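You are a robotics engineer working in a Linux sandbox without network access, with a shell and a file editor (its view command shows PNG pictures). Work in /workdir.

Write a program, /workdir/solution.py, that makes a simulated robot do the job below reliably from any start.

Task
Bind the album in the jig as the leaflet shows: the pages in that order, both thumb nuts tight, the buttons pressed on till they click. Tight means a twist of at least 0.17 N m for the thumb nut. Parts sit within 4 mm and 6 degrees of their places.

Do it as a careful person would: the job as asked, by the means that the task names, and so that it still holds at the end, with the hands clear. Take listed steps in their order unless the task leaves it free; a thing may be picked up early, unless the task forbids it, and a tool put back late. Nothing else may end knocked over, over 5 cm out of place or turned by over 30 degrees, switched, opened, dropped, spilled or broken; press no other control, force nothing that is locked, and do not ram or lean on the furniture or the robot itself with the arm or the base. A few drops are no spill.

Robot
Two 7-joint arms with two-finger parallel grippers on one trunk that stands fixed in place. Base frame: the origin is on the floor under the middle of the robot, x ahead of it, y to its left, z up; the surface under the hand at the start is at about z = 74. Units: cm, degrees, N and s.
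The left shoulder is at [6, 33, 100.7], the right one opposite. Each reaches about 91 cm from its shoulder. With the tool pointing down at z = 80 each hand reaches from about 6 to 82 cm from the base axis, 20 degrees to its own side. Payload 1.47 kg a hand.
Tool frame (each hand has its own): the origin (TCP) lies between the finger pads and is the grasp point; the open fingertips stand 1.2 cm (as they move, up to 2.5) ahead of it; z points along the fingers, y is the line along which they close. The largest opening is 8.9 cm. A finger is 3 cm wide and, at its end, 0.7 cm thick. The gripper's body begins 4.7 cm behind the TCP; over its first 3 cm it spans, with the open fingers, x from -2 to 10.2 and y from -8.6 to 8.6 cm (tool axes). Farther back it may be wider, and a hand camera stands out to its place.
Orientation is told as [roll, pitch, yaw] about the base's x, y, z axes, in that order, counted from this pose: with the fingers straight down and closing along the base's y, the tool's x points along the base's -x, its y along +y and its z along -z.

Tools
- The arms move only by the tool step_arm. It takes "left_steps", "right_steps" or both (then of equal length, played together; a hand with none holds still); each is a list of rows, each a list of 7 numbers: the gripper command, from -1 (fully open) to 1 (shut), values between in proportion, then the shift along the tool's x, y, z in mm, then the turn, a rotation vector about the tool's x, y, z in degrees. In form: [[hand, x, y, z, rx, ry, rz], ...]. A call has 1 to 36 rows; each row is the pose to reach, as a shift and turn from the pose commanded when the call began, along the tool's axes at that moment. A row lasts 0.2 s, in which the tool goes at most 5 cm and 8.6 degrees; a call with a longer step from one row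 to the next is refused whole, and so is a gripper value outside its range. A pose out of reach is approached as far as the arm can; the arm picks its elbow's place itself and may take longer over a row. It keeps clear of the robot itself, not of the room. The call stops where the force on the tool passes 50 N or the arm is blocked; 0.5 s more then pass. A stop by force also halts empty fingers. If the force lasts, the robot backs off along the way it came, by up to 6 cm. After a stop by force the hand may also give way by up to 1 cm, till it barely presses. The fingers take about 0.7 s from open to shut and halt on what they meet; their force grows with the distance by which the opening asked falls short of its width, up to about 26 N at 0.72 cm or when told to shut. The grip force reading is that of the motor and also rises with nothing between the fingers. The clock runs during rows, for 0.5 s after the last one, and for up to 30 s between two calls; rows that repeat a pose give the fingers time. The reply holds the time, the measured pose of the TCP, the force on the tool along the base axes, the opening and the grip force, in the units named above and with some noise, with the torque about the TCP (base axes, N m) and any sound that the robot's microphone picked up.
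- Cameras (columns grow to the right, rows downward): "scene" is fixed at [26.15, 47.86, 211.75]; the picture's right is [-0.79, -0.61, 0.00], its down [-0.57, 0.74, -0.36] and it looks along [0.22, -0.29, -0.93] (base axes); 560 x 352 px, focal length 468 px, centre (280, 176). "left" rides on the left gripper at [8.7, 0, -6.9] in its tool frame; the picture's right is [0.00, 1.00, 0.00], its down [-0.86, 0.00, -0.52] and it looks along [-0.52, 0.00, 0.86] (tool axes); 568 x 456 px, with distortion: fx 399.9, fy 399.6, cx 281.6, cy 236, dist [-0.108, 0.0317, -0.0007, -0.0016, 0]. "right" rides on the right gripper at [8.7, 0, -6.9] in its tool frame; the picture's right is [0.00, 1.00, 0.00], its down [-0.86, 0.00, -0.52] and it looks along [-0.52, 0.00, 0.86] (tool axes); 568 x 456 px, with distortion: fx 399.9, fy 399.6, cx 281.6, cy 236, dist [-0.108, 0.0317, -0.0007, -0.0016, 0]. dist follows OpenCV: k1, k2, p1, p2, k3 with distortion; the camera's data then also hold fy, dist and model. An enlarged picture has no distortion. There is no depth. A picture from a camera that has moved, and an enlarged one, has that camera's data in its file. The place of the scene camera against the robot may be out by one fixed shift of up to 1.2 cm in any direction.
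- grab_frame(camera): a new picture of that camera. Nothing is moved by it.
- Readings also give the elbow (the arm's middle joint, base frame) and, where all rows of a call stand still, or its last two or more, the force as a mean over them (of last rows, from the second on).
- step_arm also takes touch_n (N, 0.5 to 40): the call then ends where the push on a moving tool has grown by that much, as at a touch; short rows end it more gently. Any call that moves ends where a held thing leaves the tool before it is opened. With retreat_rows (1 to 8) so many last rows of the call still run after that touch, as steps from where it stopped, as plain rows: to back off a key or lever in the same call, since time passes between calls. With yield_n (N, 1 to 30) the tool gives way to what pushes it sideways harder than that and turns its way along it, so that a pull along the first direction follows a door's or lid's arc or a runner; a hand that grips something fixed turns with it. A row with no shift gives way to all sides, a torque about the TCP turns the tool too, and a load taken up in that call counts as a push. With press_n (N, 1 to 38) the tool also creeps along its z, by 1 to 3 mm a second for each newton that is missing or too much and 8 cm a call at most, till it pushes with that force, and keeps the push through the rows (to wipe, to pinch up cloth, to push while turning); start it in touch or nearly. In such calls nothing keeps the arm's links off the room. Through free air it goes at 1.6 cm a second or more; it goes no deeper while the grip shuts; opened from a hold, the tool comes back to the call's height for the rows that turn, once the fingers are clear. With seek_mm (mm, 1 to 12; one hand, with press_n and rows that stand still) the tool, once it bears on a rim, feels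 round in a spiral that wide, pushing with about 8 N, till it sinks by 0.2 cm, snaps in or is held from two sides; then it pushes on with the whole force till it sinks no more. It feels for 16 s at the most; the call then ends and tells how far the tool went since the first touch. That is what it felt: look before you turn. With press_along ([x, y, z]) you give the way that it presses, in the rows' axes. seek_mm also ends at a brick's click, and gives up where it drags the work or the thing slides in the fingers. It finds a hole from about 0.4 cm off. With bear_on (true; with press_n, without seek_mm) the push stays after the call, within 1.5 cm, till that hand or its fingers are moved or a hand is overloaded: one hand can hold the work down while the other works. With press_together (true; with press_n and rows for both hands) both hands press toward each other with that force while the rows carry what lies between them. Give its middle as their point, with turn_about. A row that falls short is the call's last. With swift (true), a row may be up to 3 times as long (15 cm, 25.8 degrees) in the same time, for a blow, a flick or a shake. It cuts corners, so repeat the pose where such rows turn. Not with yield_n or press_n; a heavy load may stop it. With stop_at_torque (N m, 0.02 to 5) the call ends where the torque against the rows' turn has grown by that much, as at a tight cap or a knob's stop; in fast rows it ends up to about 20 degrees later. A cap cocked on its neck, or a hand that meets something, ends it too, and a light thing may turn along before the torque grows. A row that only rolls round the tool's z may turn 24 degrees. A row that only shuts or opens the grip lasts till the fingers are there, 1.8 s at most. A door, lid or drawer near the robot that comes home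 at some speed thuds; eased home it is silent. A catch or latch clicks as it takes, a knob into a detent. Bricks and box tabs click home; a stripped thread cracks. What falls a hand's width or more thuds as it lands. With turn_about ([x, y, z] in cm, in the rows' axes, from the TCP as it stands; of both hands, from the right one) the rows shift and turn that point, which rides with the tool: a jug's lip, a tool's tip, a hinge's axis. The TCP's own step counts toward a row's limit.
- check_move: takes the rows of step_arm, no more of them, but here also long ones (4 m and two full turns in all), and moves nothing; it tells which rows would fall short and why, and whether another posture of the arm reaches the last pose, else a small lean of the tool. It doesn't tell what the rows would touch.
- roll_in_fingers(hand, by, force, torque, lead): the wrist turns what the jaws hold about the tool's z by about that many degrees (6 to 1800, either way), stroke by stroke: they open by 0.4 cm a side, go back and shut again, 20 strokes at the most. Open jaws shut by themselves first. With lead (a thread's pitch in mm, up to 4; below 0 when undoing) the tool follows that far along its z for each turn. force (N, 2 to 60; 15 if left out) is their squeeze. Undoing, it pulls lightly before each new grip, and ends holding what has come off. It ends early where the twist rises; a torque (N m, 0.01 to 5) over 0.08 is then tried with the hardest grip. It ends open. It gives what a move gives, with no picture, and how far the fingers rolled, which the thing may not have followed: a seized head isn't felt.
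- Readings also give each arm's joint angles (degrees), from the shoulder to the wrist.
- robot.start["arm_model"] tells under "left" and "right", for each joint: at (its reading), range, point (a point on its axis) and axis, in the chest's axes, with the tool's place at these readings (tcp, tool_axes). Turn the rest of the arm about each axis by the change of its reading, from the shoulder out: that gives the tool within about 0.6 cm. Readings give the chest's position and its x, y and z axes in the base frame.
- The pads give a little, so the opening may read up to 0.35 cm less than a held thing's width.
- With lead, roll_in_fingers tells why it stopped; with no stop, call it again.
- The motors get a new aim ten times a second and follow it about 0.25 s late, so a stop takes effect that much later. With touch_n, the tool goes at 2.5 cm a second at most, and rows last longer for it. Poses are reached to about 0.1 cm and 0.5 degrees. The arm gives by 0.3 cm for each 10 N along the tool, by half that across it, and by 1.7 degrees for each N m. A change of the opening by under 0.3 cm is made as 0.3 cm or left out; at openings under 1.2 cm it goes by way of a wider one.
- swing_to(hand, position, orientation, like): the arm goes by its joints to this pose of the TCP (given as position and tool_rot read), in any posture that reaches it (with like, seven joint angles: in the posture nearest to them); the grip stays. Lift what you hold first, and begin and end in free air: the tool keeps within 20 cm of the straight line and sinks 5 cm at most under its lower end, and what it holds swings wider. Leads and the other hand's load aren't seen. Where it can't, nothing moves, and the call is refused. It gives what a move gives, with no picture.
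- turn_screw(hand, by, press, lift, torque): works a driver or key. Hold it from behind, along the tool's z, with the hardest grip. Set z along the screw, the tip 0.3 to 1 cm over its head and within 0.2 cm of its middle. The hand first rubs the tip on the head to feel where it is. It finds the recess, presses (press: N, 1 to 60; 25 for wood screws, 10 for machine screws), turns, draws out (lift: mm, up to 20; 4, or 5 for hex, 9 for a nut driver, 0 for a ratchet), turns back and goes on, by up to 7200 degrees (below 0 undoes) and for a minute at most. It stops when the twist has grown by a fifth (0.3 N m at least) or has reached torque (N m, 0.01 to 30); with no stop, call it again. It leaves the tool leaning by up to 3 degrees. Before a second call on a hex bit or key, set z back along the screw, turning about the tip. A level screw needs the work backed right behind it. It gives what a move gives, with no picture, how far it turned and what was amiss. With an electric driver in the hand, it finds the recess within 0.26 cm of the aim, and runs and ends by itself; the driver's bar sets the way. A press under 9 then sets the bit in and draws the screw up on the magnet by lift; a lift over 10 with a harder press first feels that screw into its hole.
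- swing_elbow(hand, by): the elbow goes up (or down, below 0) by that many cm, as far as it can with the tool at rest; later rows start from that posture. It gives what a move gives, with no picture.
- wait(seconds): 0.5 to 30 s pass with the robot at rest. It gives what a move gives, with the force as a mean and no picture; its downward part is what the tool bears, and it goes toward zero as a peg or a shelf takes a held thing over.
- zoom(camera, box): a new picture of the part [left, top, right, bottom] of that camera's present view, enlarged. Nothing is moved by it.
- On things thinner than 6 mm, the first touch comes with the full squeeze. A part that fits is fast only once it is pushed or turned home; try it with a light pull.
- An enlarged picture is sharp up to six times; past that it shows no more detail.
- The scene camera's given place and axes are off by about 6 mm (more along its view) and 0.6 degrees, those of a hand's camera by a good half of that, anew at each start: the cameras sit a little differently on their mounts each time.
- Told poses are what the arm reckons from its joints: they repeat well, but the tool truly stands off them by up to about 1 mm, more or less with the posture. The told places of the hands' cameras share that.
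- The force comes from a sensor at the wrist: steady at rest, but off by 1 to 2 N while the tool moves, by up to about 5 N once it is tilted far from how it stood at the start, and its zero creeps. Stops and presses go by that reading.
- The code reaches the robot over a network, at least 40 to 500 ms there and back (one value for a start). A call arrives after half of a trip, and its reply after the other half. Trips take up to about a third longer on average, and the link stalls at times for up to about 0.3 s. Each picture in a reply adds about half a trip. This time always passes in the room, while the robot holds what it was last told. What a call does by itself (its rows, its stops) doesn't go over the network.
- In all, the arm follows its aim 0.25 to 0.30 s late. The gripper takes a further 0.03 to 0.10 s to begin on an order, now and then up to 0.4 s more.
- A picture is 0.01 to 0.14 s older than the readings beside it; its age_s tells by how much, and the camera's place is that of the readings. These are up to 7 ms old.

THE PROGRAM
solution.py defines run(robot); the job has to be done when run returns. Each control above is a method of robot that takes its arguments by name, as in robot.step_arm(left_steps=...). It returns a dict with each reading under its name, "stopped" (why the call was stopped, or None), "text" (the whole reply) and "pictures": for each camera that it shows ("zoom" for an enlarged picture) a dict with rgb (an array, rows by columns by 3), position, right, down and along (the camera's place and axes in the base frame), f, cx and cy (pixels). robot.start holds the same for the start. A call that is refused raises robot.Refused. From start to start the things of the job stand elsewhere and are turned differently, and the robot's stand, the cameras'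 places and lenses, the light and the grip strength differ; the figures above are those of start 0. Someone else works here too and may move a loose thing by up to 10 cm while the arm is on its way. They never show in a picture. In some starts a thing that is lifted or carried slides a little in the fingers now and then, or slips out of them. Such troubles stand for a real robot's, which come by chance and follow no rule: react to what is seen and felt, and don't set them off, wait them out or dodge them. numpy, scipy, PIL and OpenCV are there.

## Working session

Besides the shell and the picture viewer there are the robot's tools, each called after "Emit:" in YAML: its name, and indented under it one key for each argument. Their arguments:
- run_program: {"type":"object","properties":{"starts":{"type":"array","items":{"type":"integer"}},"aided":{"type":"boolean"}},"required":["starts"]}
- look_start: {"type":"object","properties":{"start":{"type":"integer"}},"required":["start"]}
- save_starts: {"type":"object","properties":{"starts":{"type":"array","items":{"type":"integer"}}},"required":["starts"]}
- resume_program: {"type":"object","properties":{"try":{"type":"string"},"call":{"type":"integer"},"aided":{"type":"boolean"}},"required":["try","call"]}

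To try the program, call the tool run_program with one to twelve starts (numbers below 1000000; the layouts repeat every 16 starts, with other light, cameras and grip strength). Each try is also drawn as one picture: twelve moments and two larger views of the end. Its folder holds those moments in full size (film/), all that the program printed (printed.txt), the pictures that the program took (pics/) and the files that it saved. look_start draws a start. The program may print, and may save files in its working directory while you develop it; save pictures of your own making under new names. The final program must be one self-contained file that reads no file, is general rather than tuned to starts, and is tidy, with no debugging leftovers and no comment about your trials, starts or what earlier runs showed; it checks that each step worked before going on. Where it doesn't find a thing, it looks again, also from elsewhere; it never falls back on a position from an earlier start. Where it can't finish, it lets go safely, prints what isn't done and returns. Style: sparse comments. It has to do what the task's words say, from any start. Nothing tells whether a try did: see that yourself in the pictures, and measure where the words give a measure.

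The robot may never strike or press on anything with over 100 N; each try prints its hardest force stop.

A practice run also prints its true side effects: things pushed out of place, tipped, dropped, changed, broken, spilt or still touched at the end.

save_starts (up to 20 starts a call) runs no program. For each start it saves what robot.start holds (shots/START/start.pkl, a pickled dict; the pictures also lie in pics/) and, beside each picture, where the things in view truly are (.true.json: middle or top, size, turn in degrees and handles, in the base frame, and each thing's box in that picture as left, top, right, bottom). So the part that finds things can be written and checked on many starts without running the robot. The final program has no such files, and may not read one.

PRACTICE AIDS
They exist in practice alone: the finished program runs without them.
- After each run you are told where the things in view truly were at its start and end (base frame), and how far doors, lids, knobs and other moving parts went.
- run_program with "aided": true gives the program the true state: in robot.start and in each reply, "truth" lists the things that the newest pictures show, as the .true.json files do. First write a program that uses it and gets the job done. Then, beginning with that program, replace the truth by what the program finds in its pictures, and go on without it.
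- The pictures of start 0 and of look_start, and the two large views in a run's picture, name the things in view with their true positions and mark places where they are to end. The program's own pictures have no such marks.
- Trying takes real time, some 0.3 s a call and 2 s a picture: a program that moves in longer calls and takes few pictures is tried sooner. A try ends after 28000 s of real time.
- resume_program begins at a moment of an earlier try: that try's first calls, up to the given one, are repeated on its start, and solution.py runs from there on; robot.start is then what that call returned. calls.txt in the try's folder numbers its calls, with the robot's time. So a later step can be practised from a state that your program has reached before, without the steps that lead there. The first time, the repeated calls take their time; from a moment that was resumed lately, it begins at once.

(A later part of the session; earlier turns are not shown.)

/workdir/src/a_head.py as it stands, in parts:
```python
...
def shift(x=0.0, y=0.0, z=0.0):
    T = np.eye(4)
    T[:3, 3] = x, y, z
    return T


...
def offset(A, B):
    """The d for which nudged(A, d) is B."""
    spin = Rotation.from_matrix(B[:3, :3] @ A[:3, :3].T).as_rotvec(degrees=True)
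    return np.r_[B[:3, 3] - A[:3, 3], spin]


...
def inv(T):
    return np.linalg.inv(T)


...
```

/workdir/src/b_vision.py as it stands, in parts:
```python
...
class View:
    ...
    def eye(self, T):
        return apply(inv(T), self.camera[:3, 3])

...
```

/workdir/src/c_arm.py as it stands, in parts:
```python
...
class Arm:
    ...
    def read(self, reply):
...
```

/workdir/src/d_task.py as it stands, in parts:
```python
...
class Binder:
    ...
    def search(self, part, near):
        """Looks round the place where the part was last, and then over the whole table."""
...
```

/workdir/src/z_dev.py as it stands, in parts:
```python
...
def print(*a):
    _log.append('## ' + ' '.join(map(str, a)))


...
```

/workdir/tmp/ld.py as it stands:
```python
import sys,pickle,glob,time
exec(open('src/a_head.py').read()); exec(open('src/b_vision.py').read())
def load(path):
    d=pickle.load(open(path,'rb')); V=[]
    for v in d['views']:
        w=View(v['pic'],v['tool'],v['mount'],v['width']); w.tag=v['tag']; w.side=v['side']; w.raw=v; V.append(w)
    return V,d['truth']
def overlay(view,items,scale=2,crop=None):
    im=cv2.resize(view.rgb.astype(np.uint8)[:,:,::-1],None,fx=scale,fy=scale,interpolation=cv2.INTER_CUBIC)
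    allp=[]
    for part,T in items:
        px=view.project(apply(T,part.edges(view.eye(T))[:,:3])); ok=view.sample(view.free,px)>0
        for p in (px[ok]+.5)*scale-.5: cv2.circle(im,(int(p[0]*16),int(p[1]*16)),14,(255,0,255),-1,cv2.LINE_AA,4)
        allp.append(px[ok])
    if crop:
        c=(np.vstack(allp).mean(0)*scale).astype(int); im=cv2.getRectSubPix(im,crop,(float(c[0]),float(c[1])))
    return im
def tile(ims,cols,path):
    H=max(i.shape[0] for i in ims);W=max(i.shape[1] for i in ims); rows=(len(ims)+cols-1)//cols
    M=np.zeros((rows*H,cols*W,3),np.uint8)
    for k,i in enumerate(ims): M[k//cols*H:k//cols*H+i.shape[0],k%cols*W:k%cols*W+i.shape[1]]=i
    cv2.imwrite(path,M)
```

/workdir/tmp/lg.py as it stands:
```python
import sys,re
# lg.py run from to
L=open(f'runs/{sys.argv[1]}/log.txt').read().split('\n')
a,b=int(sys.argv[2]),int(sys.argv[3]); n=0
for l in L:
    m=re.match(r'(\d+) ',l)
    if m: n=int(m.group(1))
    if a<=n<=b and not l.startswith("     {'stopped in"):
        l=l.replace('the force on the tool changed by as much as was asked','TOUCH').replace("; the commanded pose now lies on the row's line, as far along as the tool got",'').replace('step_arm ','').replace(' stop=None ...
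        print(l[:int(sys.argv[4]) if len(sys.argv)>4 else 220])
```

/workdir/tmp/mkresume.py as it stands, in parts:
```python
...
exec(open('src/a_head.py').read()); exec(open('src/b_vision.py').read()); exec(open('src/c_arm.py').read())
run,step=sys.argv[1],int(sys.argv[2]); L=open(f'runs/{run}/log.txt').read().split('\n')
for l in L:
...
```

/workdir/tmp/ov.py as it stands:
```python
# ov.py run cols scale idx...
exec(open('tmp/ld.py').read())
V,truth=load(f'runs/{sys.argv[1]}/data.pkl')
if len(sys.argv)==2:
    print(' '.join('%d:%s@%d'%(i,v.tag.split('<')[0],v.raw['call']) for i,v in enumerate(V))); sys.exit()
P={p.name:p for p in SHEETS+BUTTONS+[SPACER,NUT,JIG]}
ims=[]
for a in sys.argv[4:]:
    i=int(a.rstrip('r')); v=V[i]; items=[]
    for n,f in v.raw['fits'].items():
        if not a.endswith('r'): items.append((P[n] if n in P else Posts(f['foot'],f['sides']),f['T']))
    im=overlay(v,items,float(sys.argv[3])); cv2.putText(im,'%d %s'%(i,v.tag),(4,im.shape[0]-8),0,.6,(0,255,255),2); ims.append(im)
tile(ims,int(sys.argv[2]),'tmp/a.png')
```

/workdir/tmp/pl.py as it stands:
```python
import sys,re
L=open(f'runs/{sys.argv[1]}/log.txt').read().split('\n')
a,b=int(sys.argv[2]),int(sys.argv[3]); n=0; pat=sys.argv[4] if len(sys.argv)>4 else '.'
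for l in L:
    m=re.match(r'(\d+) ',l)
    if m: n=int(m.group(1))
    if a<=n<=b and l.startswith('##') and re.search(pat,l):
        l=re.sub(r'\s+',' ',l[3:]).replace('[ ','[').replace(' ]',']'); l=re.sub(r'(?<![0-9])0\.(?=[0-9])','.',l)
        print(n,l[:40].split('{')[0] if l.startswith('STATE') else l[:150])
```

View /workdir/runs/018_start31/film.png

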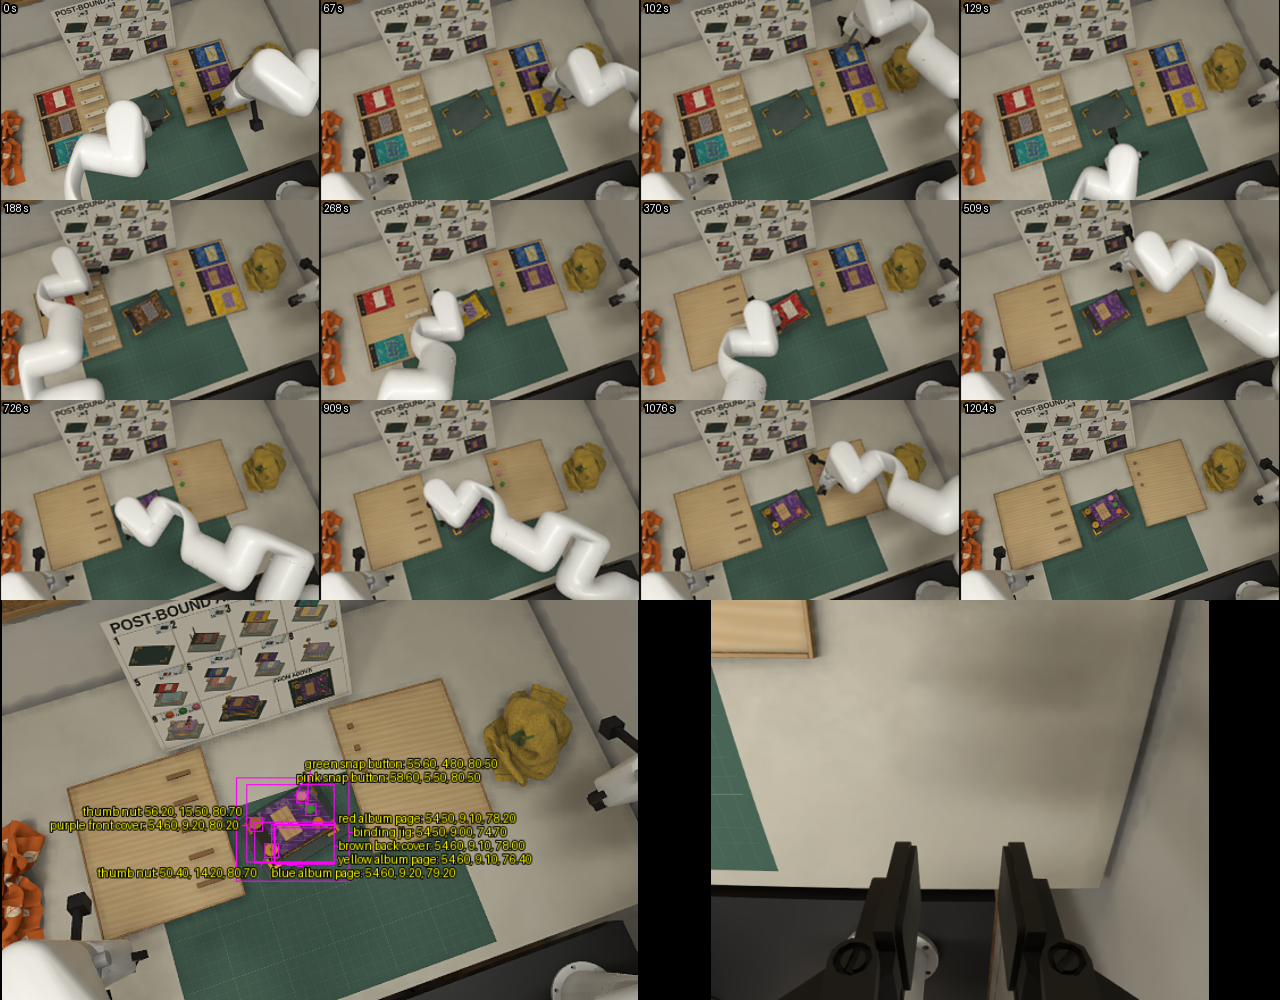

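```bash
cd /workdir && python3 tmp/pl.py 018_start31 275 500 | grep -v "recognise (v[0-9]*,jig"
```

```text
276 < recognise (v68,thumb,<59.32 -4.16 74.61 y-3.9 t.0>,.96)
282 < recognise (v69,thumb,<59.40 -4.66 74.37 y-3.9 t22.1>,.88)
288 < recognise (v70,thumb,<59.34 -4.19 74.61 y-3.9 t.0>,.96)
288 !! Amiss in take:935 (take) hold=<-.84 -.01 2.69 y.2 t.1>
290 < search (thumb,<59.34 -4.19 74.61 y-3.9 t.0>,<59.16 -4.28 74.01 y.0 t.0>)
295 < recognise (v72,thumb,<59.36 -4.65 74.41 y-4.1 t22.8>,.89)
301 < recognise (v73,thumb,<59.33 -4.16 74.61 y-4.1 t.0>,.96)
307 < recognise (v74,thumb,<59.38 -4.68 74.44 y-4.1 t22.7>,.87)
313 < recognise (v75,thumb,<59.33 -4.18 74.61 y-4.1 t.0>,.96)
313 !! Amiss in take:935 (take) hold=<-.84 -.01 2.69 y.2 t.1>
315 < search (thumb,<59.33 -4.18 74.61 y-4.1 t.0>,<59.20 -4.32 74.01 y.0 t.0>)
320 < recognise (v77,thumb,<59.42 -4.67 74.42 y-4.0 t22.6>,.89)
326 < recognise (v78,thumb,<59.32 -4.17 74.61 y-4.0 t.0>,.96)
332 < recognise (v79,thumb,<59.40 -4.65 74.41 y-4.0 t22.2>,.90)
338 < recognise (v80,thumb,<59.31 -4.18 74.61 y-4.0 t.0>,.96)
338 !! Amiss in take:935 (take) hold=<-.84 -.01 2.69 y.2 t.1>
340 < search (thumb,<59.31 -4.18 74.61 y-4.0 t.0>,<59.19 -4.31 74.01 y.0 t.0>)
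345 < recognise (v82,thumb,<59.38 -4.64 74.37 y3.5 t22.3>,.88)
351 < recognise (v83,thumb,<59.34 -4.18 74.61 y3.5 t.0>,.95)
357 < recognise (v84,thumb,<59.42 -4.66 74.35 y-.3 t21.9>,.94)
359 < recognise (v85,thumb,<59.33 -4.63 74.25 y3.2 t22.7>,.87)
361 < sink (-.06,to,.00,[.01, -.09, .0, .0, .17],[.2, -.4, .9])
362 < take (l,False,2.45,[-.16, .0, -.26, -2.41, 22.59, -.16])
363 !! Amiss in fit_part:1100 (fit_part) hold=<.16 .00 3.24 y.2 t22.7>
363 > put_down thumb
365 < sink (-.22,to,-.60,[.02, -.0, -.3, .0, -.2],[.2, -.5, 1.0])
367 < put_down <33.69 9.03 74.01 y179.7 t.0>
373 < recognise (v86,thumb,<33.77 8.98 74.01 y179.7 t.0>,.96)
375 < recognise (v87,thumb,<33.75 9.00 74.01 y179.7 t.0>,.91)
376 < sink (-.01,to,.00,[-.04, .03, -.07, .27, .11],[.1, .0, -.1])
377 < take (r,True,2.45,[-.01, .0, -.0, .2, .2, .19])
380  fit v88 thumb q=.91 d=[-.01, .0, .03, -.0, -.0, -.0]
380 < look_at_load [-.01, .0, .03, .2, .2, .19]
380  fit v88 posts q=.94 d=[.13, -.02, -.02, .0, -.0, .0]
380 < find_album [.01, -.14, -.02, -.0, -.0, .0]
382 < sink (.63,to,.20,[-.04, -.02, -.22, -.06, -.32],[-.1, .1, .1])
383 < roll (None,<50.28 14.20 83.40 y51.8 t1.0>)
384 < roll (None,<50.12 14.20 83.08 y61.0 t.7>)
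385 < roll (the twist at the wrist rose to the torque asked for,<50.12 14.19 83.03 y-121.9 t.9>)
388  fit v89 thumb q=.90 d=[.05, -.17, .06, -.0, -.0, -.0]
388 < check [-.15, .09, .06, .0, .0, -.0]
388 STATE 
388 > install (12,thumb)
388 < search (thumb,None,<49.94 -7.89 74.00 y-.0 t.0>)
391 < recognise (v90,thumb,<50.06 -7.98 74.61 y-.0 t.0>,.94)
393 < recognise (v91,thumb,<50.02 -7.97 74.61 y-.0 t.0>,.91)
394 < sink (-.01,to,.00,[.06, -.02, -.02, -.36, .1],[-.1, .1, .1])
395 < take (r,True,2.47,[.07, .0, .01, -.2, -.3, -.1])
398  fit v92 thumb q=.81 d=[-.04, -.01, .02, .0, -.0, -.0]
398 < look_at_load [.03, -.01, .03, -.2, -.3, -.1]
398  fit v92 posts q=.93 d=[-.02, -.19, -.01, .0, -.0, .0]
398 < find_album [-.19, -.02, -.01, .0, -.0, .0]
400 < sink (1.11,to,.20,[.05, .03, .15, .13, -.12],[.1, -.4, -.4])
403  fit v93 thumb q=.82 d=[-.01, -.0, .01, .0, -.0, -.0]
403 < look_at_load [.02, -.01, .05, -.2, -.3, -.1]
403  fit v93 posts q=.93 d=[.0, -.16, -.02, .0, -.0, .0]
403 < find_album [-.16, -.04, -.02, -.0, -.0, .0]
405 < sink (.67,to,.20,[.06, .02, -.13, .15, -.12],[-.2, .0, .2])
406 < roll (None,<56.02 15.43 83.41 y62.3 t.5>)
407 < roll (None,<56.13 15.43 83.27 y62.0 t.1>)
408 < roll (the twist at the wrist rose to the torque asked for,<56.10 15.32 83.20 y-138.4 t.2>)
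411  fit v94 thumb q=.89 d=[-.11, .11, .04, -.0, -.0, -.0]
411 < check [.16, -.01, .04, -.0, .0, -.0]
411 STATE 
411 > install (13,orange)
411 < search (orange,None,<71.26 -9.71 75.20 y-.0 t.0>)
414 < recognise (v95,orange,<71.22 -9.51 75.21 y-.0 t.0>,.90)
416 < recognise (v96,orange,<71.22 -9.48 75.21 y-.0 t.0>,.89)
417 < sink (-.35,to,.00,[-.07, .09, -.29, -.08, .4],[-.3, .0, .1])
418 < take (r,True,1.87,[-.04, .0, .34, -.3, -.0, -.4])
421  fit v97 orange q=.70 d=[.0, -.02, .05, .0, -.0, -.0]
421  fit v97 orange q=.73 d=[.25, -.01, -.25, .0, -.0, -.0]
421 !! Amiss in look_at_load:994 (look_at_load) hold=<-.21 -.02 2.69 y.4 t.3>
421 > put_down orange
423 < sink (-.15,to,-.60,[.03, .03, .0, .1, .0],[.4, -.2, .3])
425 < put_down <33.33 9.10 74.01 y179.6 t.0>
427 < recognise (v98,orange,<33.65 9.14 74.61 y179.6 t.0>,.95)
429 < recognise (v99,orange,<33.73 9.37 74.61 y179.6 t.0>,.82)
430 < sink (-.02,to,.00,[.01, -.01, -.14, -.04, .0],[-.2, .0, .1])
431 < take (r,True,1.99,[-.0, .0, -.0, -.1, .1, -.0])
434  fit v100 orange q=.74 d=[-.05, -.01, .05, .0, -.0, -.0]
434  fit v100 orange q=.80 d=[.18, -.0, -.22, .0, -.0, -.0]
434 !! Amiss in look_at_load:994 (look_at_load) hold=<-.17 -.00 3.00 y.0 t.1>
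434 > put_down orange
436 < sink (-.24,to,-.60,[.04, .02, -.0, -.1, -.2],[.1, .1, .4])
438 < put_down <33.38 9.07 74.01 y179.8 t.0>
440 < recognise (v101,orange,<33.68 9.10 74.61 y179.8 t.0>,.95)
442 < recognise (v102,orange,<33.79 9.35 74.61 y179.8 t.0>,.83)
443 < sink (.04,to,.00,[.03, .01, .09, -.05, .0],[-.4, -.2, .1])
444 < take (r,True,1.99,[.04, .0, -.06, .0, -.1, -.0])
447  fit v103 orange q=.75 d=[-.03, -.01, .05, .0, -.0, -.0]
447 < look_at_load [.01, -.01, -.01, .0, -.1, -.0]
447  fit v103 purple q=.92 d=[-.06, .0, -.06, -.63, -1.14, .49]
447 < find_album [-.04, -.05, -.06, -1.25, .37, .49]
449 < sink (.07,to,-.20,[.05, .03, -.1, .15, .1],[-.4, -.5, 1.2])
453  fit v104 orange q=.85 d=[-.09, .02, .07, .0, -.0, -.0]
453 < check [.09, -.0, .07, -.0, .0, -.0]
453 STATE 
453 > install (14,green)
453 < search (green,None,<61.71 -8.56 74.60 y-.0 t.0>)
457 < recognise (v105,green,<61.23 -9.08 75.21 y-.0 t.0>,.85)
459 < recognise (v106,green,<61.20 -9.07 75.21 y-.0 t.0>,.81)
460 < sink (.03,to,.00,[.01, .01, .05, -.09, .0],[.1, -.5, .1])
461 < take (r,True,1.99,[.02, .0, -.05, .0, -.1, -.0])
464  fit v107 green q=.73 d=[-.07, -.0, .05, -.0, -.0, -.0]
464  fit v107 green q=.74 d=[.16, .0, -.23, .0, -.0, -.0]
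464 !! Amiss in look_at_load:994 (look_at_load) hold=<-.18 .00 3.06 y.0 t.1>
464 > put_down green
466 < sink (-.25,to,-.60,[-.0, -.03, .1, -.2, -.1],[-.5, -.2, .9])
468 < put_down <33.34 9.02 74.01 y179.9 t.0>
470 < recognise (v108,green,<33.63 8.97 74.01 y179.9 t.0>,.92)
472 < recognise (v109,green,<33.80 9.29 74.61 y179.9 t.0>,.75)
473 < sink (-.05,to,.00,[.04, -.02, -.04, .14, .2],[.2, -.5, .2])
474 < take (r,True,1.92,[.0, .0, -.06, .1, .0, -.2])
477  fit v110 green q=.68 d=[-.02, -.01, .05, .0, -.0, -.0]
477  fit v110 green q=.71 d=[.21, -.01, -.24, -.0, -.0, -.0]
477 !! Amiss in look_at_load:994 (look_at_load) hold=<-.22 -.01 3.08 y.2 t.1>
477 > put_down green
479 < sink (-.25,to,-.60,[.05, .01, .1, .0, .1],[-.2, -.1, .6])
481 < put_down <33.34 9.07 74.01 y179.9 t.0>
483 < recognise (v111,green,<33.59 9.07 74.01 y179.9 t.0>,.91)
485 < recognise (v112,green,<33.75 9.43 74.61 y179.9 t.0>,.75)
486 < sink (.00,to,.00,[.05, .01, -.19, -.12, -.2],[-.1, -.4, .4])
487 < take (r,True,1.97,[.03, .0, -.02, -.2, .1, .2])
490  fit v113 green q=.74 d=[-.04, -.01, .05, .0, -.0, -.0]
490  fit v113 green q=.74 d=[.2, -.01, -.26, -.0, -.0, -.0]
490 !! Amiss in look_at_load:994 (look_at_load) hold=<-.23 -.01 3.07 y-.2 t.2>
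490 > put_down green
492 < sink (-.27,to,-.60,[.01, -.0, -.0, .1, .2],[-.1, .0, .2])
494 < put_down <33.28 9.06 74.01 y-179.6 t.0>
496 < recognise (v114,green,<33.56 8.97 74.01 y-179.6 t.0>,.92)
```

```bash
cd /workdir && cat > tmp/an.py <<'E'
# an.py run...: prints only what is out of the ordinary
import sys,re,numpy as np
for run in sys.argv[1:]:
    print('==',run); n=0; step=''; out=[]; low={}
    for l in open(f'runs/{run}/log.txt'):
        m=re.match(r'(\d+) ',l)
        if m: n=int(m.group(1))
        say=None
        if 'leant' in l or 'fell short' in l or 'crack' in l or 'thud' in l: say=l.strip()[-110:]
        m=re.search(r'F=(\[.*?\])',l)
        if m and 'press_n' not in l and 'roll_in' not in l and np.linalg.norm(eval(m.group(1)))>6: say='force '+m.group(1)
        m=re.search(r'stop=(.*)',l)
        if m and not re.search('None|changed by as much|twist at the wrist rose to',m.group(1)): say='stop '+m.group(1)[:60]
        if l.startswith('## > install'): step=l[13:].strip('()\n')
        if l.startswith('## !!') and 'fit_part:' not in l: say=l[3:].split('hold')[0]
        if l.startswith('## > put_down'): say='put_down'
        m=re.match(r'##   fit (\S+) (\S+) q=(\S+) d=(.*)',l)
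        if m:
            q,d=float(m.group(3)),np.array(eval(m.group(4))); k=m.group(2) if m.group(2) in('posts','jig','thumb','spacer') else 'button' if m.group(2) in('orange','green','pink') else 'sheet'
            low[k]=min(low.get(k,1),q)
            if q<0.65 or np.abs(d[:3]).max()>0.22 or np.abs(d[3:]).max()>2: say=l[5:].strip()
        m=re.match(r'## < sink \((\S+?),to,(\S+?),(\[.*?\])',l)
        if m:
            h,e,d=float(m.group(1)),float(m.group(2)),eval(m.group(3))
            ok={0.0:(-.15,.15),-0.2:(-.25,.2),-0.6:(-.4,.2),0.2:(.1,.8)}.get(e,(e-.15,e+.15))
            if not ok[0]<=h<=ok[1] or np.abs(d[:2]).max()>.13: say='sink %.2f to %.2f %s'%(h,e,d[:2])
        m=re.match(r'## < recognise \((v\d+),(\w+),(None|<.*?>),(.*)\)',l)
        if m and (m.group(3)=='None' or float(m.group(4))<0.76): say=l[5:].strip()
        m=re.match(r'## < check (.*)',l)
        if m and np.abs(eval(m.group(1))[:3]).max()>0.22: say=l[5:].strip()
        if say: print(' ',n,step,re.sub(r'(?<![0-9])0\.(?=[0-9])','.',say.replace(', ',',')))
    print('  lowest',low)
E
python3 tmp/an.py 018_start19 018_start20 018_start22 018_start27; python3 tmp/lg.py 018_start31 412 418 200
```

```text
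== 018_start19
  87 2,yellow fit v20 posts q=.93 d=[.24,-.48,-.0,.0,.0,-4.9]
  89 2,yellow sink 5.27 to 4.40 [-.04,-.01]
  106 3,spacer sink -.42 to .00 [.02,-.07]
  110 3,spacer fit v26 spacer q=.56 d=[.02,-.06,-.16,-.0,-7.02,-1.22]
  110 3,spacer fit v26 spacer q=.89 d=[-.0,.02,-.59,.0,-.01,-.07]
  199 8,blue put_down
  201 8,blue sink .29 to -.60 [.04,.03]
  251 10,purple put_down
  323 13,orange put_down
  324 13,orange stop stopped in row 11 (right hand): the held thing left the tool
  324 13,orange !! Slipped  in play:604 (put_down) 
  372 15,pink recognise (v85,pink,<67.06 -8.40 75.23 y2.5 t.0>,.73)
  375 15,pink put_down
  lowest {'sheet': 0.84, 'jig': 0.97, 'spacer': 0.56, 'posts': 0.72, 'thumb': 0.85, 'button': 0.77}
== 018_start20
  70 1,spacer sink 5.84 to 5.10 [.06,-.01]
  76 1,spacer sink 4.76 to -.20 [.05,-.06]
  82 1,spacer fit v19 spacer q=.82 d=[-.09,-.06,.24,.31,1.37,-.24]
  82 1,spacer check [.09,.06,.24,-.3,-1.37,-.24]
  111 3,spacer sink -.08 to .00 [-.16,.02]
  135 4,teal fit v32 posts q=.64 d=[.04,.15,-.03,.0,.0,.13]
  153 5,spacer sink 2.86 to -.20 [.07,.03]
  156 5,spacer sink 2.97 to -.20 [.05,.04]
  159 5,spacer sink .28 to -.20 [.01,.05]
  161 5,spacer fit v39 spacer q=.68 d=[-.02,.01,-.25,-.0,.02,.07]
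  161 5,spacer fit v39 spacer q=.68 d=[-.02,.01,-.25,-.0,.02,.07]
  166 5,spacer fit v40 spacer q=.79 d=[-.07,-.03,.38,-.08,1.56,.48]
  166 5,spacer check [.07,.03,.38,.08,-1.56,.48]
  181 6,red sink 2.18 to -.20 [.1,.06]
  204 7,spacer fit v50 spacer q=.80 d=[-.26,-.01,.39,-.91,2.12,-.17]
  204 7,spacer check [.26,.02,.39,.93,-2.11,-.17]
  240 9,spacer sink .99 to -.20 [.06,.06]
  246 9,spacer fit v60 spacer q=.85 d=[-.23,-.01,.25,-.26,1.26,-.34]
  246 9,spacer check [.23,.02,.25,.27,-1.26,-.34]
  263 10,purple sink .22 to -.20 [.1,.02]
  269 10,purple fit v66 purple q=.87 d=[-.04,-.05,-.23,-.14,1.1,-.28]
  269 10,purple check [-.05,.04,-.23,1.11,.14,-.28]
  293 12,thumb recognise (v71,thumb,None,(.96,<57.23 -4.04 74.21 y.6 t20.0>))
  293 12,thumb !! Amiss  in approach:920 (take) 
  310 12,thumb put_down
  325 12,thumb sink .98 to .20 [-.01,-.04]
  389 15,pink put_down
  391 15,pink sink -.45 to -.60 [.01,.02]
  412 15,pink fit v94 purple q=.83 d=[-.17,.25,-.0,-.16,-.83,.03]
  lowest {'sheet': 0.81, 'jig': 0.96, 'spacer': 0.68, 'posts': 0.64, 'thumb': 0.82, 'button': 0.7}
== 018_start22
  194 8,blue put_down
  253 10,purple put_down
  307 12,thumb put_down
  340 13,orange put_down
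  388 15,pink recognise (v87,pink,<66.98 -8.50 75.16 y.0 t.0>,.74)
  391 15,pink put_down
  lowest {'sheet': 0.81, 'jig': 0.97, 'spacer': 0.81, 'posts': 0.67, 'thumb': 0.86, 'button': 0.77}
== 018_start27
  92 2,yellow sink 4.11 to -.20 [.08,-.03]
  153 5,spacer fit v36 spacer q=.82 d=[-.13,.02,.26,-.09,1.6,-.22]
  153 5,spacer check [-.06,-.12,.26,-1.56,.4,-.22]
  189 7,spacer fit v45 spacer q=.82 d=[-.19,-.08,.28,-.28,1.24,-.38]
  189 7,spacer check [.02,-.2,.28,-1.27,.11,-.38]
  228 9,spacer fit v54 spacer q=.82 d=[-.16,.03,.24,-.04,2.1,-.04]
  228 9,spacer check [-.08,-.14,.24,-2.01,.59,-.04]
  276 12,thumb put_down
  341 15,pink recognise (v78,pink,<67.28 -9.03 74.02 y2.2 t.0>,.68)
  348 15,pink fit v80 pink q=.69 d=[.19,.01,-.27,.0,-.0,-.0]
  348 15,pink !! Amiss  in look_at_load:994 (look_at_load) 
  348 15,pink put_down
  lowest {'sheet': 0.85, 'jig': 0.92, 'spacer': 0.82, 'posts': 0.71, 'thumb': 0.89, 'button': 0.66}
412 t=1006 swing_to r {'hand': 'right','position': [67.39995882388864,-10.740498703720645,90.01003809537632],'orientation': [0.0,0.0,-165.00000000002095],'like': [19.940452472816272,0.0,0.0,110.0,0.0,
     TEXT time_s: 1006.2
413 t=1008 r {} n=4 [67.31,-10.58,85.02] [0.3,0.0,-164.6] w=8.88 F=[-0.2,-0.1,-0.3] M=[0.01,-0.03,0.01] J=[20,43,0,75,0,63,5]
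414 grab_frame {'camera': 'right'} view=95
## < recognise (v95,orange,<71.22 -9.51 75.21 y-0.0 t0.0>,0.90)
415 t=1010 r {} n=4 [71.32,-9.31,81.3] [0.3,0.3,-164.6] w=2.95 F=[0.2,-0.3,1.3] M=[0.06,0.02,0.01] J=[20,56,0,57,0,66,5]
416 grab_frame {'camera': 'right'} view=96
## < recognise (v96,orange,<71.22 -9.48 75.21 y-0.0 t0.0>,0.89)
417 t=1013 r {'touch_n': 3.0} n=9 [71.15,-9.39,77.64] [0.3,0.0,-164.6] w=2.95 F=[-0.3,0.0,0.1] M=[-0.01,-0.04,0.01] J=[20,59,0,59,0,62,5]
## < sink (-0.35,to,0.00,[-0.07,0.09,-0.29,-0.08,0.4],[-0.3,0.0,0.1])
418 t=1014 r {} n=1 [71.15,-9.38,77.65] [0.3,0.0,-164.6] w=1.87 F=[-0.3,0.2,0.2] M=[-0.01,-0.04,0.01] J=[20,59,0,59,0,62,5]
## < take (r,True,1.87,[-0.04,0.0,0.34,-0.3,-0.0,-0.4])
```

```bash
cd /workdir && cat > tmp/t10.py <<'E'
exec(open('tmp/ld.py').read())
for run in sys.argv[1:]:
    d=pickle.load(open(f'runs/{run}/data.pkl','rb')); m={}; out=[]
    for i,v in enumerate(d['views']):
        p=v['pic']; C=shift(*p['position']); C[:3,:3]=Rotation.from_matrix(np.array([p['right'],p['down'],p['along']]).T).as_matrix()
        m.setdefault(v['side'],v['mount'])
        o=offset(v['tool'],C@inv(m[v['side']])); out.append(o)
        if np.abs(o[:3]).max()>0.06: print(run,i,v['tag'],v['call'],o.round(2))
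    print(np.abs(out).mean(0).round(3))
E
python3 tmp/t10.py 018_start31 018_start19 | head -40; grep -h "short" runs/01[5-8]*/log.txt | cut -c1-300 | head -5; python3 tmp/lg.py 018_start19 101 107 200;  python3 tmp/ov.py 018_start19 2 1.0 20 21
```

```text
018_start31 0 overlook<survey 5 [-0.16  0.05  0.    0.11  0.01  0.04]
018_start31 1 overlook<survey 8 [-0.13  0.05  0.    0.08  0.03 -0.01]
018_start31 2 overlook<survey 13 [ 0.07 -0.1   0.02  0.11  0.06  0.03]
018_start31 4 calibrate<g 22 [ 0.09 -0.11  0.01  0.12  0.02 -0.04]
018_start31 5 calibrate<g 24 [-0.04 -0.09 -0.01 -0.02  0.02 -0.06]
018_start31 7 calibrate<g 30 [ 0.06 -0.1   0.01  0.16  0.01 -0.05]
018_start31 10 calibrate<g 38 [ 0.08 -0.1   0.01  0.09  0.03 -0.06]
018_start31 11 calibrate<g 40 [-0.09 -0.03 -0.    0.08  0.04 -0.03]
018_start31 13 calibrate<g 52 [-0.1   0.06  0.    0.07  0.08  0.02]
018_start31 14 calibrate<g 54 [-0.03  0.12  0.02  0.02 -0.1   0.02]
018_start31 15 find_jig<g 58 [-0.11  0.09 -0.01  0.1  -0.01  0.08]
018_start31 17 approach<take 63 [-0.08 -0.02 -0.02  0.01  0.18  0.06]
018_start31 20 approach<take 77 [-0.03  0.09  0.03  0.02 -0.06  0.04]
018_start31 21 approach<take 79 [-0.05  0.12  0.02  0.01 -0.08  0.05]
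018_start31 22 look_at_load<g 84 [-0.11  0.03 -0.01  0.1   0.12 -0.01]
018_start31 23 check<g 90 [-0.09  0.03  0.07  0.12  0.    0.02]
018_start31 24 approach<take 96 [ 0.08  0.   -0.    0.04  0.13 -0.05]
018_start31 25 approach<take 98 [ 0.08  0.   -0.02  0.04  0.06 -0.05]
018_start31 26 look_at_load<g 103 [ 0.08  0.02 -0.01  0.04  0.06 -0.02]
018_start31 27 look_at_load<g 106 [ 0.06  0.01  0.02  0.04  0.07 -0.07]
018_start31 28 check<g 110 [ 0.12  0.02  0.04  0.08  0.1  -0.08]
018_start31 29 approach<take 116 [-0.01  0.12 -0.02  0.07 -0.01 -0.01]
018_start31 30 approach<take 118 [-0.06  0.12 -0.02  0.09 -0.07 -0.03]
018_start31 31 look_at_load<g 123 [-0.12  0.04  0.01  0.05  0.08  0.01]
018_start31 32 look_at_load<g 128 [-0.1   0.05 -0.02  0.09  0.04  0.06]
018_start31 33 look_at_load<g 131 [-0.08  0.02  0.01  0.1   0.03  0.04]
018_start31 34 check<g 135 [-0.07  0.03  0.1   0.06 -0.01 -0.  ]
018_start31 36 approach<take 141 [-0.07 -0.03 -0.01  0.06  0.15  0.07]
018_start31 39 check<g 153 [-0.08 -0.03 -0.    0.05  0.14 -0.01]
018_start31 40 approach<take 157 [-0.05  0.13  0.02  0.03 -0.07  0.03]
018_start31 41 approach<take 159 [-0.01  0.09  0.01  0.01 -0.02  0.04]
018_start31 42 look_at_load<g 164 [-0.09  0.06  0.01  0.1   0.04  0.01]
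018_start31 43 check<g 170 [-0.1   0.03  0.13  0.1   0.02  0.04]
018_start31 44 approach<take 174 [-0.07 -0.03 -0.01  0.02  0.12  0.01]
018_start31 46 look_at_load<g 181 [-0.04 -0.06 -0.01  0.04  0.08  0.03]
018_start31 47 look_at_load<g 184 [-0.07 -0.04 -0.01  0.    0.12  0.04]
018_start31 49 approach<take 192 [-0.03  0.13 -0.01  0.06 -0.06  0.01]
018_start31 50 approach<take 194 [-0.07  0.1  -0.01  0.05 -0.   -0.  ]
018_start31 51 look_at_load<g 199 [-0.11  0.02 -0.01  0.06  0.08  0.01]
018_start31 52 check<g 205 [-0.11  0.05  0.01  0.16  0.04  0.02]
101 t=220 swing_to l {'hand': 'left','position': [73.02325392329551,27.22771168549735,90.03000238095292],'orientation': [0.0,0.0,90.11027045551026],'like': [4.9319318832973345,0.0,0.0,110.0,0.0,70.0,-
     TEXT time_s: 219.8
102 t=221 l {} n=4 [73.0,27.12,85.04] [0.0,-0.1,90.0] w=8.88 F=[0.0,-0.2,-0.1] M=[0.02,0.01,0.01] J=[4,48,3,66,-2,66,-84]
103 grab_frame {'camera': 'left'} view=24
## < recognise (v24,spacer,<72.63 27.79 75.23 y90.1 t0.0>,0.95)
104 t=224 l {} n=4 [72.81,27.72,81.3] [-0.4,-0.1,90.0] w=2.75 F=[0.3,-0.1,1.3] M=[-0.01,0.03,0.0] J=[3,49,3,70,-2,60,-84]
105 grab_frame {'camera': 'left'} view=25
## < recognise (v25,spacer,<72.91 27.86 75.80 y90.1 t0.6>,0.95)
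106 t=227 l {'touch_n': 3.0} n=10 [72.93,27.79,78.04] [-0.1,0.2,90.0] w=2.75 F=[0.2,-0.1,0.3] M=[0.01,0.03,0.01] J=[3,52,3,70,-2,58,-84]
## < sink (-0.42,to,0.00,[0.02,-0.07,-0.2,-0.1,-0.08],[0.2,-0.1,0.3])
107 t=228 l {} n=1 [72.92,27.79,78.03] [-0.1,0.2,90.0] w=1.81 F=[0.2,-0.1,0.2] M=[0.01,0.04,0.01] J=[3,52,3,70,-2,58,-84]
## < take (l,True,1.81,[0.08,0.0,0.42,-0.46,-0.15,0.08])
```

View /workdir/tmp/a.png

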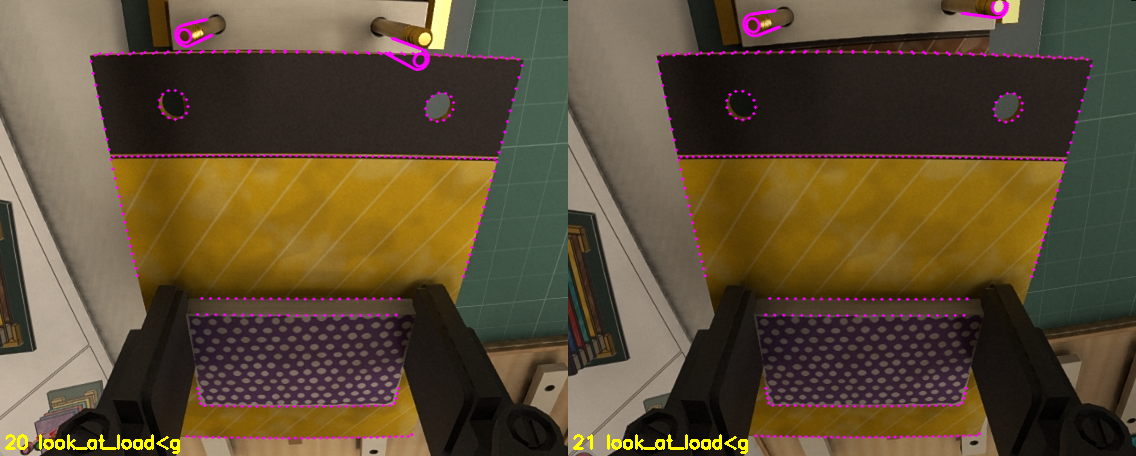

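```bash
cd /workdir && cat > tmp/t10.py <<'E'
exec(open('tmp/ld.py').read())
for run in sys.argv[1:]:
    d=pickle.load(open(f'runs/{run}/data.pkl','rb')); out=[]
    for i,v in enumerate(d['views']):
        p=v['pic']; C=shift(*p['position']); C[:3,:3]=Rotation.from_matrix(np.array([p['right'],p['down'],p['along']]).T).as_matrix()
        out.append(offset(np.eye(4),inv(v['tool'])@C@inv(d['views'][0 if v['side']=='left' else 2]['mount'])))
    out=np.array(out); sides=np.array([v['side'] for v in d['views']])
    for s in('left','right'):
        med=np.median(out[sides==s],0); print(run,s,med.round(2),np.std(out[sides==s],0).round(3)); out[sides==s]-=med
    for i,(v,o) in enumerate(zip(d['views'],out)):
        if np.abs(o[:3]).max()>0.08: print('  ',i,v['tag'],v['call'],o.round(2),v['pic'].get('age_s'))
E
python3 tmp/t10.py 018_start31 018_start19 018_start20; python3 - <<'E'
import pickle
d=pickle.load(open('/workdir/runs/018_start19/data.pkl','rb')); print({k:v for k,v in d['views'][5]['pic'].items() if k!='rgb'})
E
```

```text
018_start31 left [-0.1  -0.04 -0.01  0.1  -0.01 -0.02] [0.05  0.041 0.029 0.042 0.047 0.026]
018_start31 right [0.02 0.1  0.   0.11 0.02 0.04] [0.031 0.026 0.035 0.043 0.057 0.027]
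   5 calibrate<g 24 [ 0.08 -0.08  0.   -0.13  0.01  0.02] 0.021
   12 calibrate<g 50 [ 0.12  0.    0.01 -0.06  0.03 -0.  ] 0.045
   14 calibrate<g 54 [-0.01  0.1  -0.01 -0.01 -0.04 -0.  ] 0.037
   16 approach<take 61 [ 0.1  -0.02 -0.01  0.05  0.03 -0.02] 0.022
   18 look_at_load<g 68 [ 0.11 -0.02  0.   -0.    0.05 -0.04] 0.021
   19 check<g 73 [ 0.12  0.01 -0.04 -0.01  0.04  0.01] 0.043
   21 approach<take 79 [-0.02  0.09 -0.01 -0.02  0.   -0.04] 0.028
   30 approach<take 118 [-0.02  0.09  0.03 -0.03 -0.07  0.05] 0.047
   34 check<g 135 [ 0.03 -0.01 -0.09 -0.04  0.04  0.02] 0.02
   35 approach<take 139 [ 0.12 -0.01  0.01 -0.05  0.06  0.04] 0.043
   37 look_at_load<g 146 [ 0.09 -0.01 -0.01  0.01  0.05  0.02] 0.041
   39 check<g 153 [ 0.08 -0.05  0.01  0.03  0.09  0.02] 0.02
   40 approach<take 157 [-0.04  0.08 -0.02 -0.03 -0.01 -0.02] 0.036
   43 check<g 170 [ 0.   -0.02 -0.13  0.    0.01 -0.02] 0.046
   48 check<g 188 [ 0.09 -0.01 -0.02 -0.01  0.03 -0.05] 0.023
   50 approach<take 194 [-0.    0.11  0.02 -0.09 -0.04  0.02] 0.028
   59 approach<take 233 [-0.04  0.11  0.04 -0.09 -0.08  0.01] 0.03
   66 check<g 264 [ 0.   -0.01 -0.08 -0.14  0.03  0.02] 0.019
   94 check<g 411 [ 0.03  0.   -0.12  0.    0.1  -0.01] 0.028
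   96 approach<take 416 [-0.06  0.06  0.19  0.02 -0.31  0.03] 0.031
018_start19 left [ 0.09 -0.06 -0.02  0.11 -0.12  0.05] [0.045 0.055 0.093 0.11  0.076 0.039]
018_start19 right [-0.15 -0.1  -0.03  0.16 -0.05 -0.02] [0.057 0.049 0.047 0.057 0.066 0.035]
   3 calibrate<g 20 [ 0.12  0.03  0.01 -0.06  0.08 -0.04] 0.043
   5 calibrate<g 24 [ 0.01  0.18 -0.   -0.23 -0.08  0.  ] 0.048
   6 calibrate<g 34 [-0.02  0.09  0.01  0.02  0.16 -0.  ] 0.021
   10 approach<take 45 [0.01 0.14 0.09 0.09 0.15 0.02] 0.044
   11 approach<take 47 [-0.02  0.12  0.04  0.04  0.16  0.02] 0.047
   18 approach<take 79 [-0.    0.12 -0.03  0.04  0.11  0.02] 0.045
   19 approach<take 81 [0.08 0.14 0.08 0.05 0.21 0.  ] 0.041
   25 approach<take 105 [-0.01  0.19  0.59 -0.67 -0.04 -0.01] 0.018
   27 check<g 116 [ 0.11  0.02 -0.03 -0.   -0.04  0.01] 0.021
   28 approach<take 120 [-0.    0.14  0.01  0.12  0.19 -0.07] 0.03
   29 approach<take 122 [-0.    0.13  0.05  0.05  0.18 -0.06] 0.049
   37 approach<take 156 [ 0.    0.08  0.02  0.08  0.15 -0.03] 0.043
   38 approach<take 158 [ 0.01  0.12  0.03  0.09  0.15 -0.03] 0.039
   44 look_at_load<g 182 [ 0.03  0.03  0.09  0.15 -0.   -0.04] 0.042
   46 approach<take 194 [ 0.1  -0.01  0.   -0.01  0.05  0.04] 0.049
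   47 approach<take 196 [ 0.05 -0.05  0.09  0.02  0.05  0.04] 0.032
   56 check<g 240 [ 0.09  0.02 -0.13  0.02  0.09  0.05] 0.023
   58 approach<take 248 [ 0.05 -0.08  0.08  0.04  0.02  0.04] 0.035
   67 check<g 296 [-0.05  0.01 -0.1   0.02 -0.02  0.04] 0.021
   71 check<g 314 [-0.1   0.03  0.03 -0.05 -0.09 -0.04] 0.019
   81 approach<take 353 [-0.12 -0.01  0.37  0.02 -0.27  0.01] 0.038
   83 check<g 364 [ 0.11  0.01 -0.2  -0.    0.16  0.01] 0.028
   84 approach<take 370 [ 0.08 -0.02  0.02 -0.03  0.04 -0.02] 0.04
018_start20 left [ 0.11 -0.09  0.01 -0.08 -0.04  0.04] [0.045 0.063 0.06  0.058 0.045 0.032]
018_start20 right [-0.13 -0.08 -0.03  0.01 -0.11 -0.05] [0.049 0.052 0.032 0.05  0.037 0.029]
   3 calibrate<g 20 [ 0.1  -0.01  0.02 -0.02  0.04 -0.03] 0.03
   5 calibrate<g 24 [ 0.08  0.14  0.   -0.1   0.1  -0.04] 0.041
   6 calibrate<g 34 [-0.03  0.11  0.02  0.03 -0.02  0.02] 0.037
   8 calibrate<g 38 [-0.1  -0.02  0.03 -0.01  0.1  -0.  ] 0.045
   10 approach<take 45 [ 0.01  0.12 -0.    0.02  0.02 -0.01] 0.024
   12 look_at_load<g 52 [ 0.02  0.14 -0.02  0.02  0.   -0.01] 0.02
   13 check<g 57 [-0.04  0.18 -0.06  0.06  0.   -0.04] 0.045
   15 approach<take 63 [-0.09 -0.04  0.01 -0.04  0.06  0.01] 0.018
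   24 check<g 102 [ 0.04 -0.01 -0.08  0.02  0.05 -0.01] 0.039
   25 approach<take 108 [-0.08 -0.02 -0.   -0.04  0.09  0.03] 0.037
   29 approach<take 125 [-0.02  0.11 -0.04  0.06  0.02  0.03] 0.027
   30 approach<take 127 [-0.03  0.12  0.05  0.1   0.01  0.02] 0.023
   31 look_at_load<g 132 [ 0.02  0.08  0.03  0.06  0.03 -0.05] 0.02
   32 look_at_load<g 135 [ 0.01  0.09 -0.04  0.15  0.02  0.06] 0.016
   33 check<g 139 [-0.03  0.11 -0.02  0.06 -0.04 -0.05] 0.041
   35 approach<take 145 [-0.08  0.02  0.08 -0.07 -0.01 -0.  ] 0.033
   41 approach<take 170 [ 0.    0.1  -0.01  0.02  0.04  0.03] 0.027
   42 approach<take 172 [ 0.02  0.11 -0.02  0.01  0.02  0.05] 0.033
   43 look_at_load<g 177 [ 0.    0.12  0.01  0.09 -0.04  0.05] 0.029
   44 look_at_load<g 180 [ 0.    0.12  0.01  0.07 -0.01  0.04] 0.042
   45 look_at_load<g 183 [-0.    0.09 -0.01  0.05 -0.03  0.05] 0.045
   46 check<g 187 [-0.06  0.2  -0.14 -0.03 -0.11 -0.05] 0.032
   48 approach<take 193 [-0.08 -0.    0.07 -0.07  0.03 -0.03] 0.034
   74 approach<take 306 [-0.11  0.07  0.38 -0.23 -0.09 -0.07] 0.039
   82 look_at_load<g 348 [-0.04  0.12  0.04 -0.1  -0.    0.07] 0.048
   87 look_at_load<g 373 [-0.04  0.1  -0.   -0.03 -0.03 -0.04] 0.044
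   90 approach<take 385 [-0.08  0.06  0.05 -0.06 -0.04  0.04] 0.035
{'position': array([ 47.95, -31.04,  92.95]), 'right': array([-0.9562,  0.2926,  0.0024]), 'down': array([0.2514, 0.8176, 0.5179]), 'along': array([ 0.1495,  0.4959, -0.8554]), 'f': 399.9, 'cx': 281.6, 'cy': 236.0, 'fy': 399.6, 'dist': array([-0.108 ,  0.0317, -0.0007, -0.0016,  0.    ]), 'model': 'radial', 'age_s': 0.048}
```

```bash
cd /workdir && cat > tmp/t11.py <<'E'
import sys,re,numpy as np
for run in sys.argv[1:]:
    print(run); step=''; line=''; side=''
    for l in open(f'runs/{run}/log.txt'):
        m=re.match(r'\d+ t=\S+ step_arm (\w)',l)
        if m: side=m.group(1)
        if l.startswith('## > install'):
            if line: print('  ',line)
            line=l[13:].strip('()\n')[:6].ljust(7)
        m=re.match(r'## < sink \((\S+?),to,(\S+?),(\[.*?\]),(\[.*?\])',l)
        if m and float(m.group(2)) not in (0.0,-0.6):
            h,e,d=float(m.group(1)),float(m.group(2)),eval(m.group(3)); f=eval(m.group(4))
            line+=' %s %4.1f:%3d %3d %4.1f'%(side,h,d[0]*100,d[1]*100,d[4])+('*' if h>max(e+.2,.2) and e!=.2 or h>.8 and e==.2 else ' ')+'|'
E
python3 tmp/t11.py 018_start20 018_start27 018_start22; python3 tmp/pl.py 018_start20 148 166
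```

```text
018_start20
   0,brow  l  0.1: -2  -3  0.1 |
   1,spac  l  5.8:  6  -1  0.1*| l  5.1:  2  -6  0.2 | l  4.8:  5  -6  0.2*| l  0.1:  0   2 -0.4 |
   2,yell  r  4.4:  1  -1 -0.1 | r  0.0:  6   5 -0.1 |
   3,spac  l  4.1: -9  -2  0.0 | l  0.0: -3   1  0.0 |
   4,teal  l  3.4: -2  -7 -0.3 | l  0.0:  0  -9 -0.1 |
   5,spac  l  3.2:  4   5 -0.1 | l  2.9:  7   3 -0.1*| l  3.0:  5   4  0.1*| l  0.3:  1   5 -0.1*| l  0.2:  7  -1  0.3 |
   6,red   l  2.5:  1  -2  0.4 | l  2.2: 10   6  0.2*| l -0.1:  2   0  0.2 |
   7,spac  l  2.2:  3  -1 -0.1 | l -0.1:  4  -4 -0.1 |
   8,blue  r  1.5:  2  -5 -0.1 | r -0.0:  8   1 -0.0 |
   9,spac  l  1.3:  5   5  0.1 | l  1.0:  6   6  0.1*| l  0.0:  3  -3 -0.4 |
   10,pur  r  0.6:  3  -1 -0.0 | r  0.2: 10   2  0.1*| r -0.1:  0   8 -0.1 |
   11,thu  l  0.6:  1  -4  0.1 |
   12,thu  l  1.0: -1  -4  0.2*| l  0.6:  3   1 -0.3 |
   13,ora  r  0.0:  6   8 -0.0 |
   14,gre  r  0.1:  3   1 -0.1 |
018_start27
   0,brow  l -0.0:  2   3 -0.1 |
   1,spac  l  5.1:  0   5  0.2 | l  0.1: -3   0  0.2 |
   2,yell  r  4.4:  5   0 -0.1 | r  4.1:  8  -3 -0.1*| r  0.0:  2  -3 -0.1 |
   3,spac  l  4.1:  2  -2  0.1 | l -0.0:  2   1  0.1 |
   4,teal  l  3.5:  1   0  0.2 | l -0.0:  3  -3  0.3 |
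   5,spac  l  3.2: -2   1 -0.1 | l -0.0: -2   4 -0.1 |
   6,red   l  2.5:  1   0  0.1 | l -0.0: -1  -5  0.2 |
   7,spac  l  2.2:  3  -1 -0.1 | l -0.0:  8  -5 -0.1 |
   8,blue  r  1.4:  3   1 -0.2 | r -0.1:  2   2  0.1 |
   9,spac  l  1.3: -3   5 -0.0 | l -0.1: -2   1 -0.0 |
   10,pur  r  0.6: -1   1  0.1 | r  0.0: -1   4  0.1 |
   11,thu  r  0.6:  1   1 -0.2 |
   12,thu  l  0.6:  0   1 -0.2 |
   13,ora  r  0.0:  3   6  0.1 |
   14,gre  r  0.1:  1   4  0.1 |
018_start22
   0,brow  l  0.0: -2  -7 -0.2 |
   1,spac  l  5.1:  1   0 -0.1 | l  0.0: -2   2 -0.1 |
   2,yell  l  4.4:  5   0  0.2 | l  0.1:  3   0  0.2 |
   3,spac  l  4.0:  2   6 -0.1 | l -0.1: -1   5 -0.1 |
   4,teal  l  3.4: -2  -1  0.2 | l -0.0: -1  -3  0.2 |
   5,spac  l  3.2: -2   6 -0.0 | l -0.0: -2   5  0.1 |
   6,red   l  2.5: -2  -2 -0.2 | l -0.0:  4   2 -0.3 |
   7,spac  l  2.2:  2  -1  0.1 | l -0.1:  2  -4  0.1 |
   8,blue  l  1.5:  2  -6 -0.0 | l  0.0: -5   0 -0.1 |
   9,spac  l  1.3:  4  -5 -0.2 | l -0.1:  0  -7 -0.2 |
   10,pur  l  0.6: -4  -1  0.0 | l -0.0:  1   2  0.0 |
   11,thu  l  0.6:  3  -3  0.0 |
   12,thu  r  0.6: -2   2 -0.2 |
   13,ora  l  0.2:  4  -6 -0.1 |
   14,gre  l  0.1:  2   9  0.2 |
150  fit v36 spacer q=.87 d=[-.0, .03, .01, -.0, -.05, -.05]
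150 < look_at_load [-.04, .03, -.04, -.0, .25, .09]
150  fit v36 posts q=.79 d=[.02, .14, .01, -.0, .0, .03]
150 < find_album [.14, -.02, .01, .0, .0, .03]
152 < sink (3.21,to,3.20,[.04, .05, -.1, .15, -.08],[.0, .1, .1])
153 < sink (2.86,to,-.20,[.07, .03, -.1, .15, -.08],[.1, -.1, -.2])
155  fit v37 spacer q=.87 d=[-.04, .01, .06, .0, .34, .14]
155 < look_at_load [-.07, .04, .02, .0, .59, .22]
156 < sink (2.97,to,-.20,[.05, .04, -.1, -.19, .06],[.0, .2, .6])
158  fit v38 spacer q=.90 d=[.02, -.01, -.04, .0, -.13, -.12]
158 < look_at_load [-.05, .03, -.02, .0, .46, .1]
159 < sink (.28,to,-.20,[.01, .05, -.1, -.06, -.07],[-.2, .1, .7])
161  fit v39 spacer q=.68 d=[-.02, .01, -.25, -.0, .02, .07]
161  fit v39 spacer q=.68 d=[-.02, .01, -.25, -.0, .02, .07]
161 < look_at_load [-.07, .03, -.27, .0, .47, .17]
161  fit v39 posts q=.72 d=[.06, -.02, -.19, .0, .0, -.3]
161 < find_album [-.02, -.06, -.19, .0, -.0, -.3]
162 < sink (.20,to,-.20,[.07, -.01, -.1, -.17, .33],[-.3, .1, .8])
166  fit v40 spacer q=.79 d=[-.07, -.03, .38, -.08, 1.56, .48]
166 < check [.07, .03, .38, .08, -1.56, .48]
166 STATE 
166 > install (6,red)
166 < search (red,None,<71.50 42.04 74.00 y-89.7 t.0>)
```

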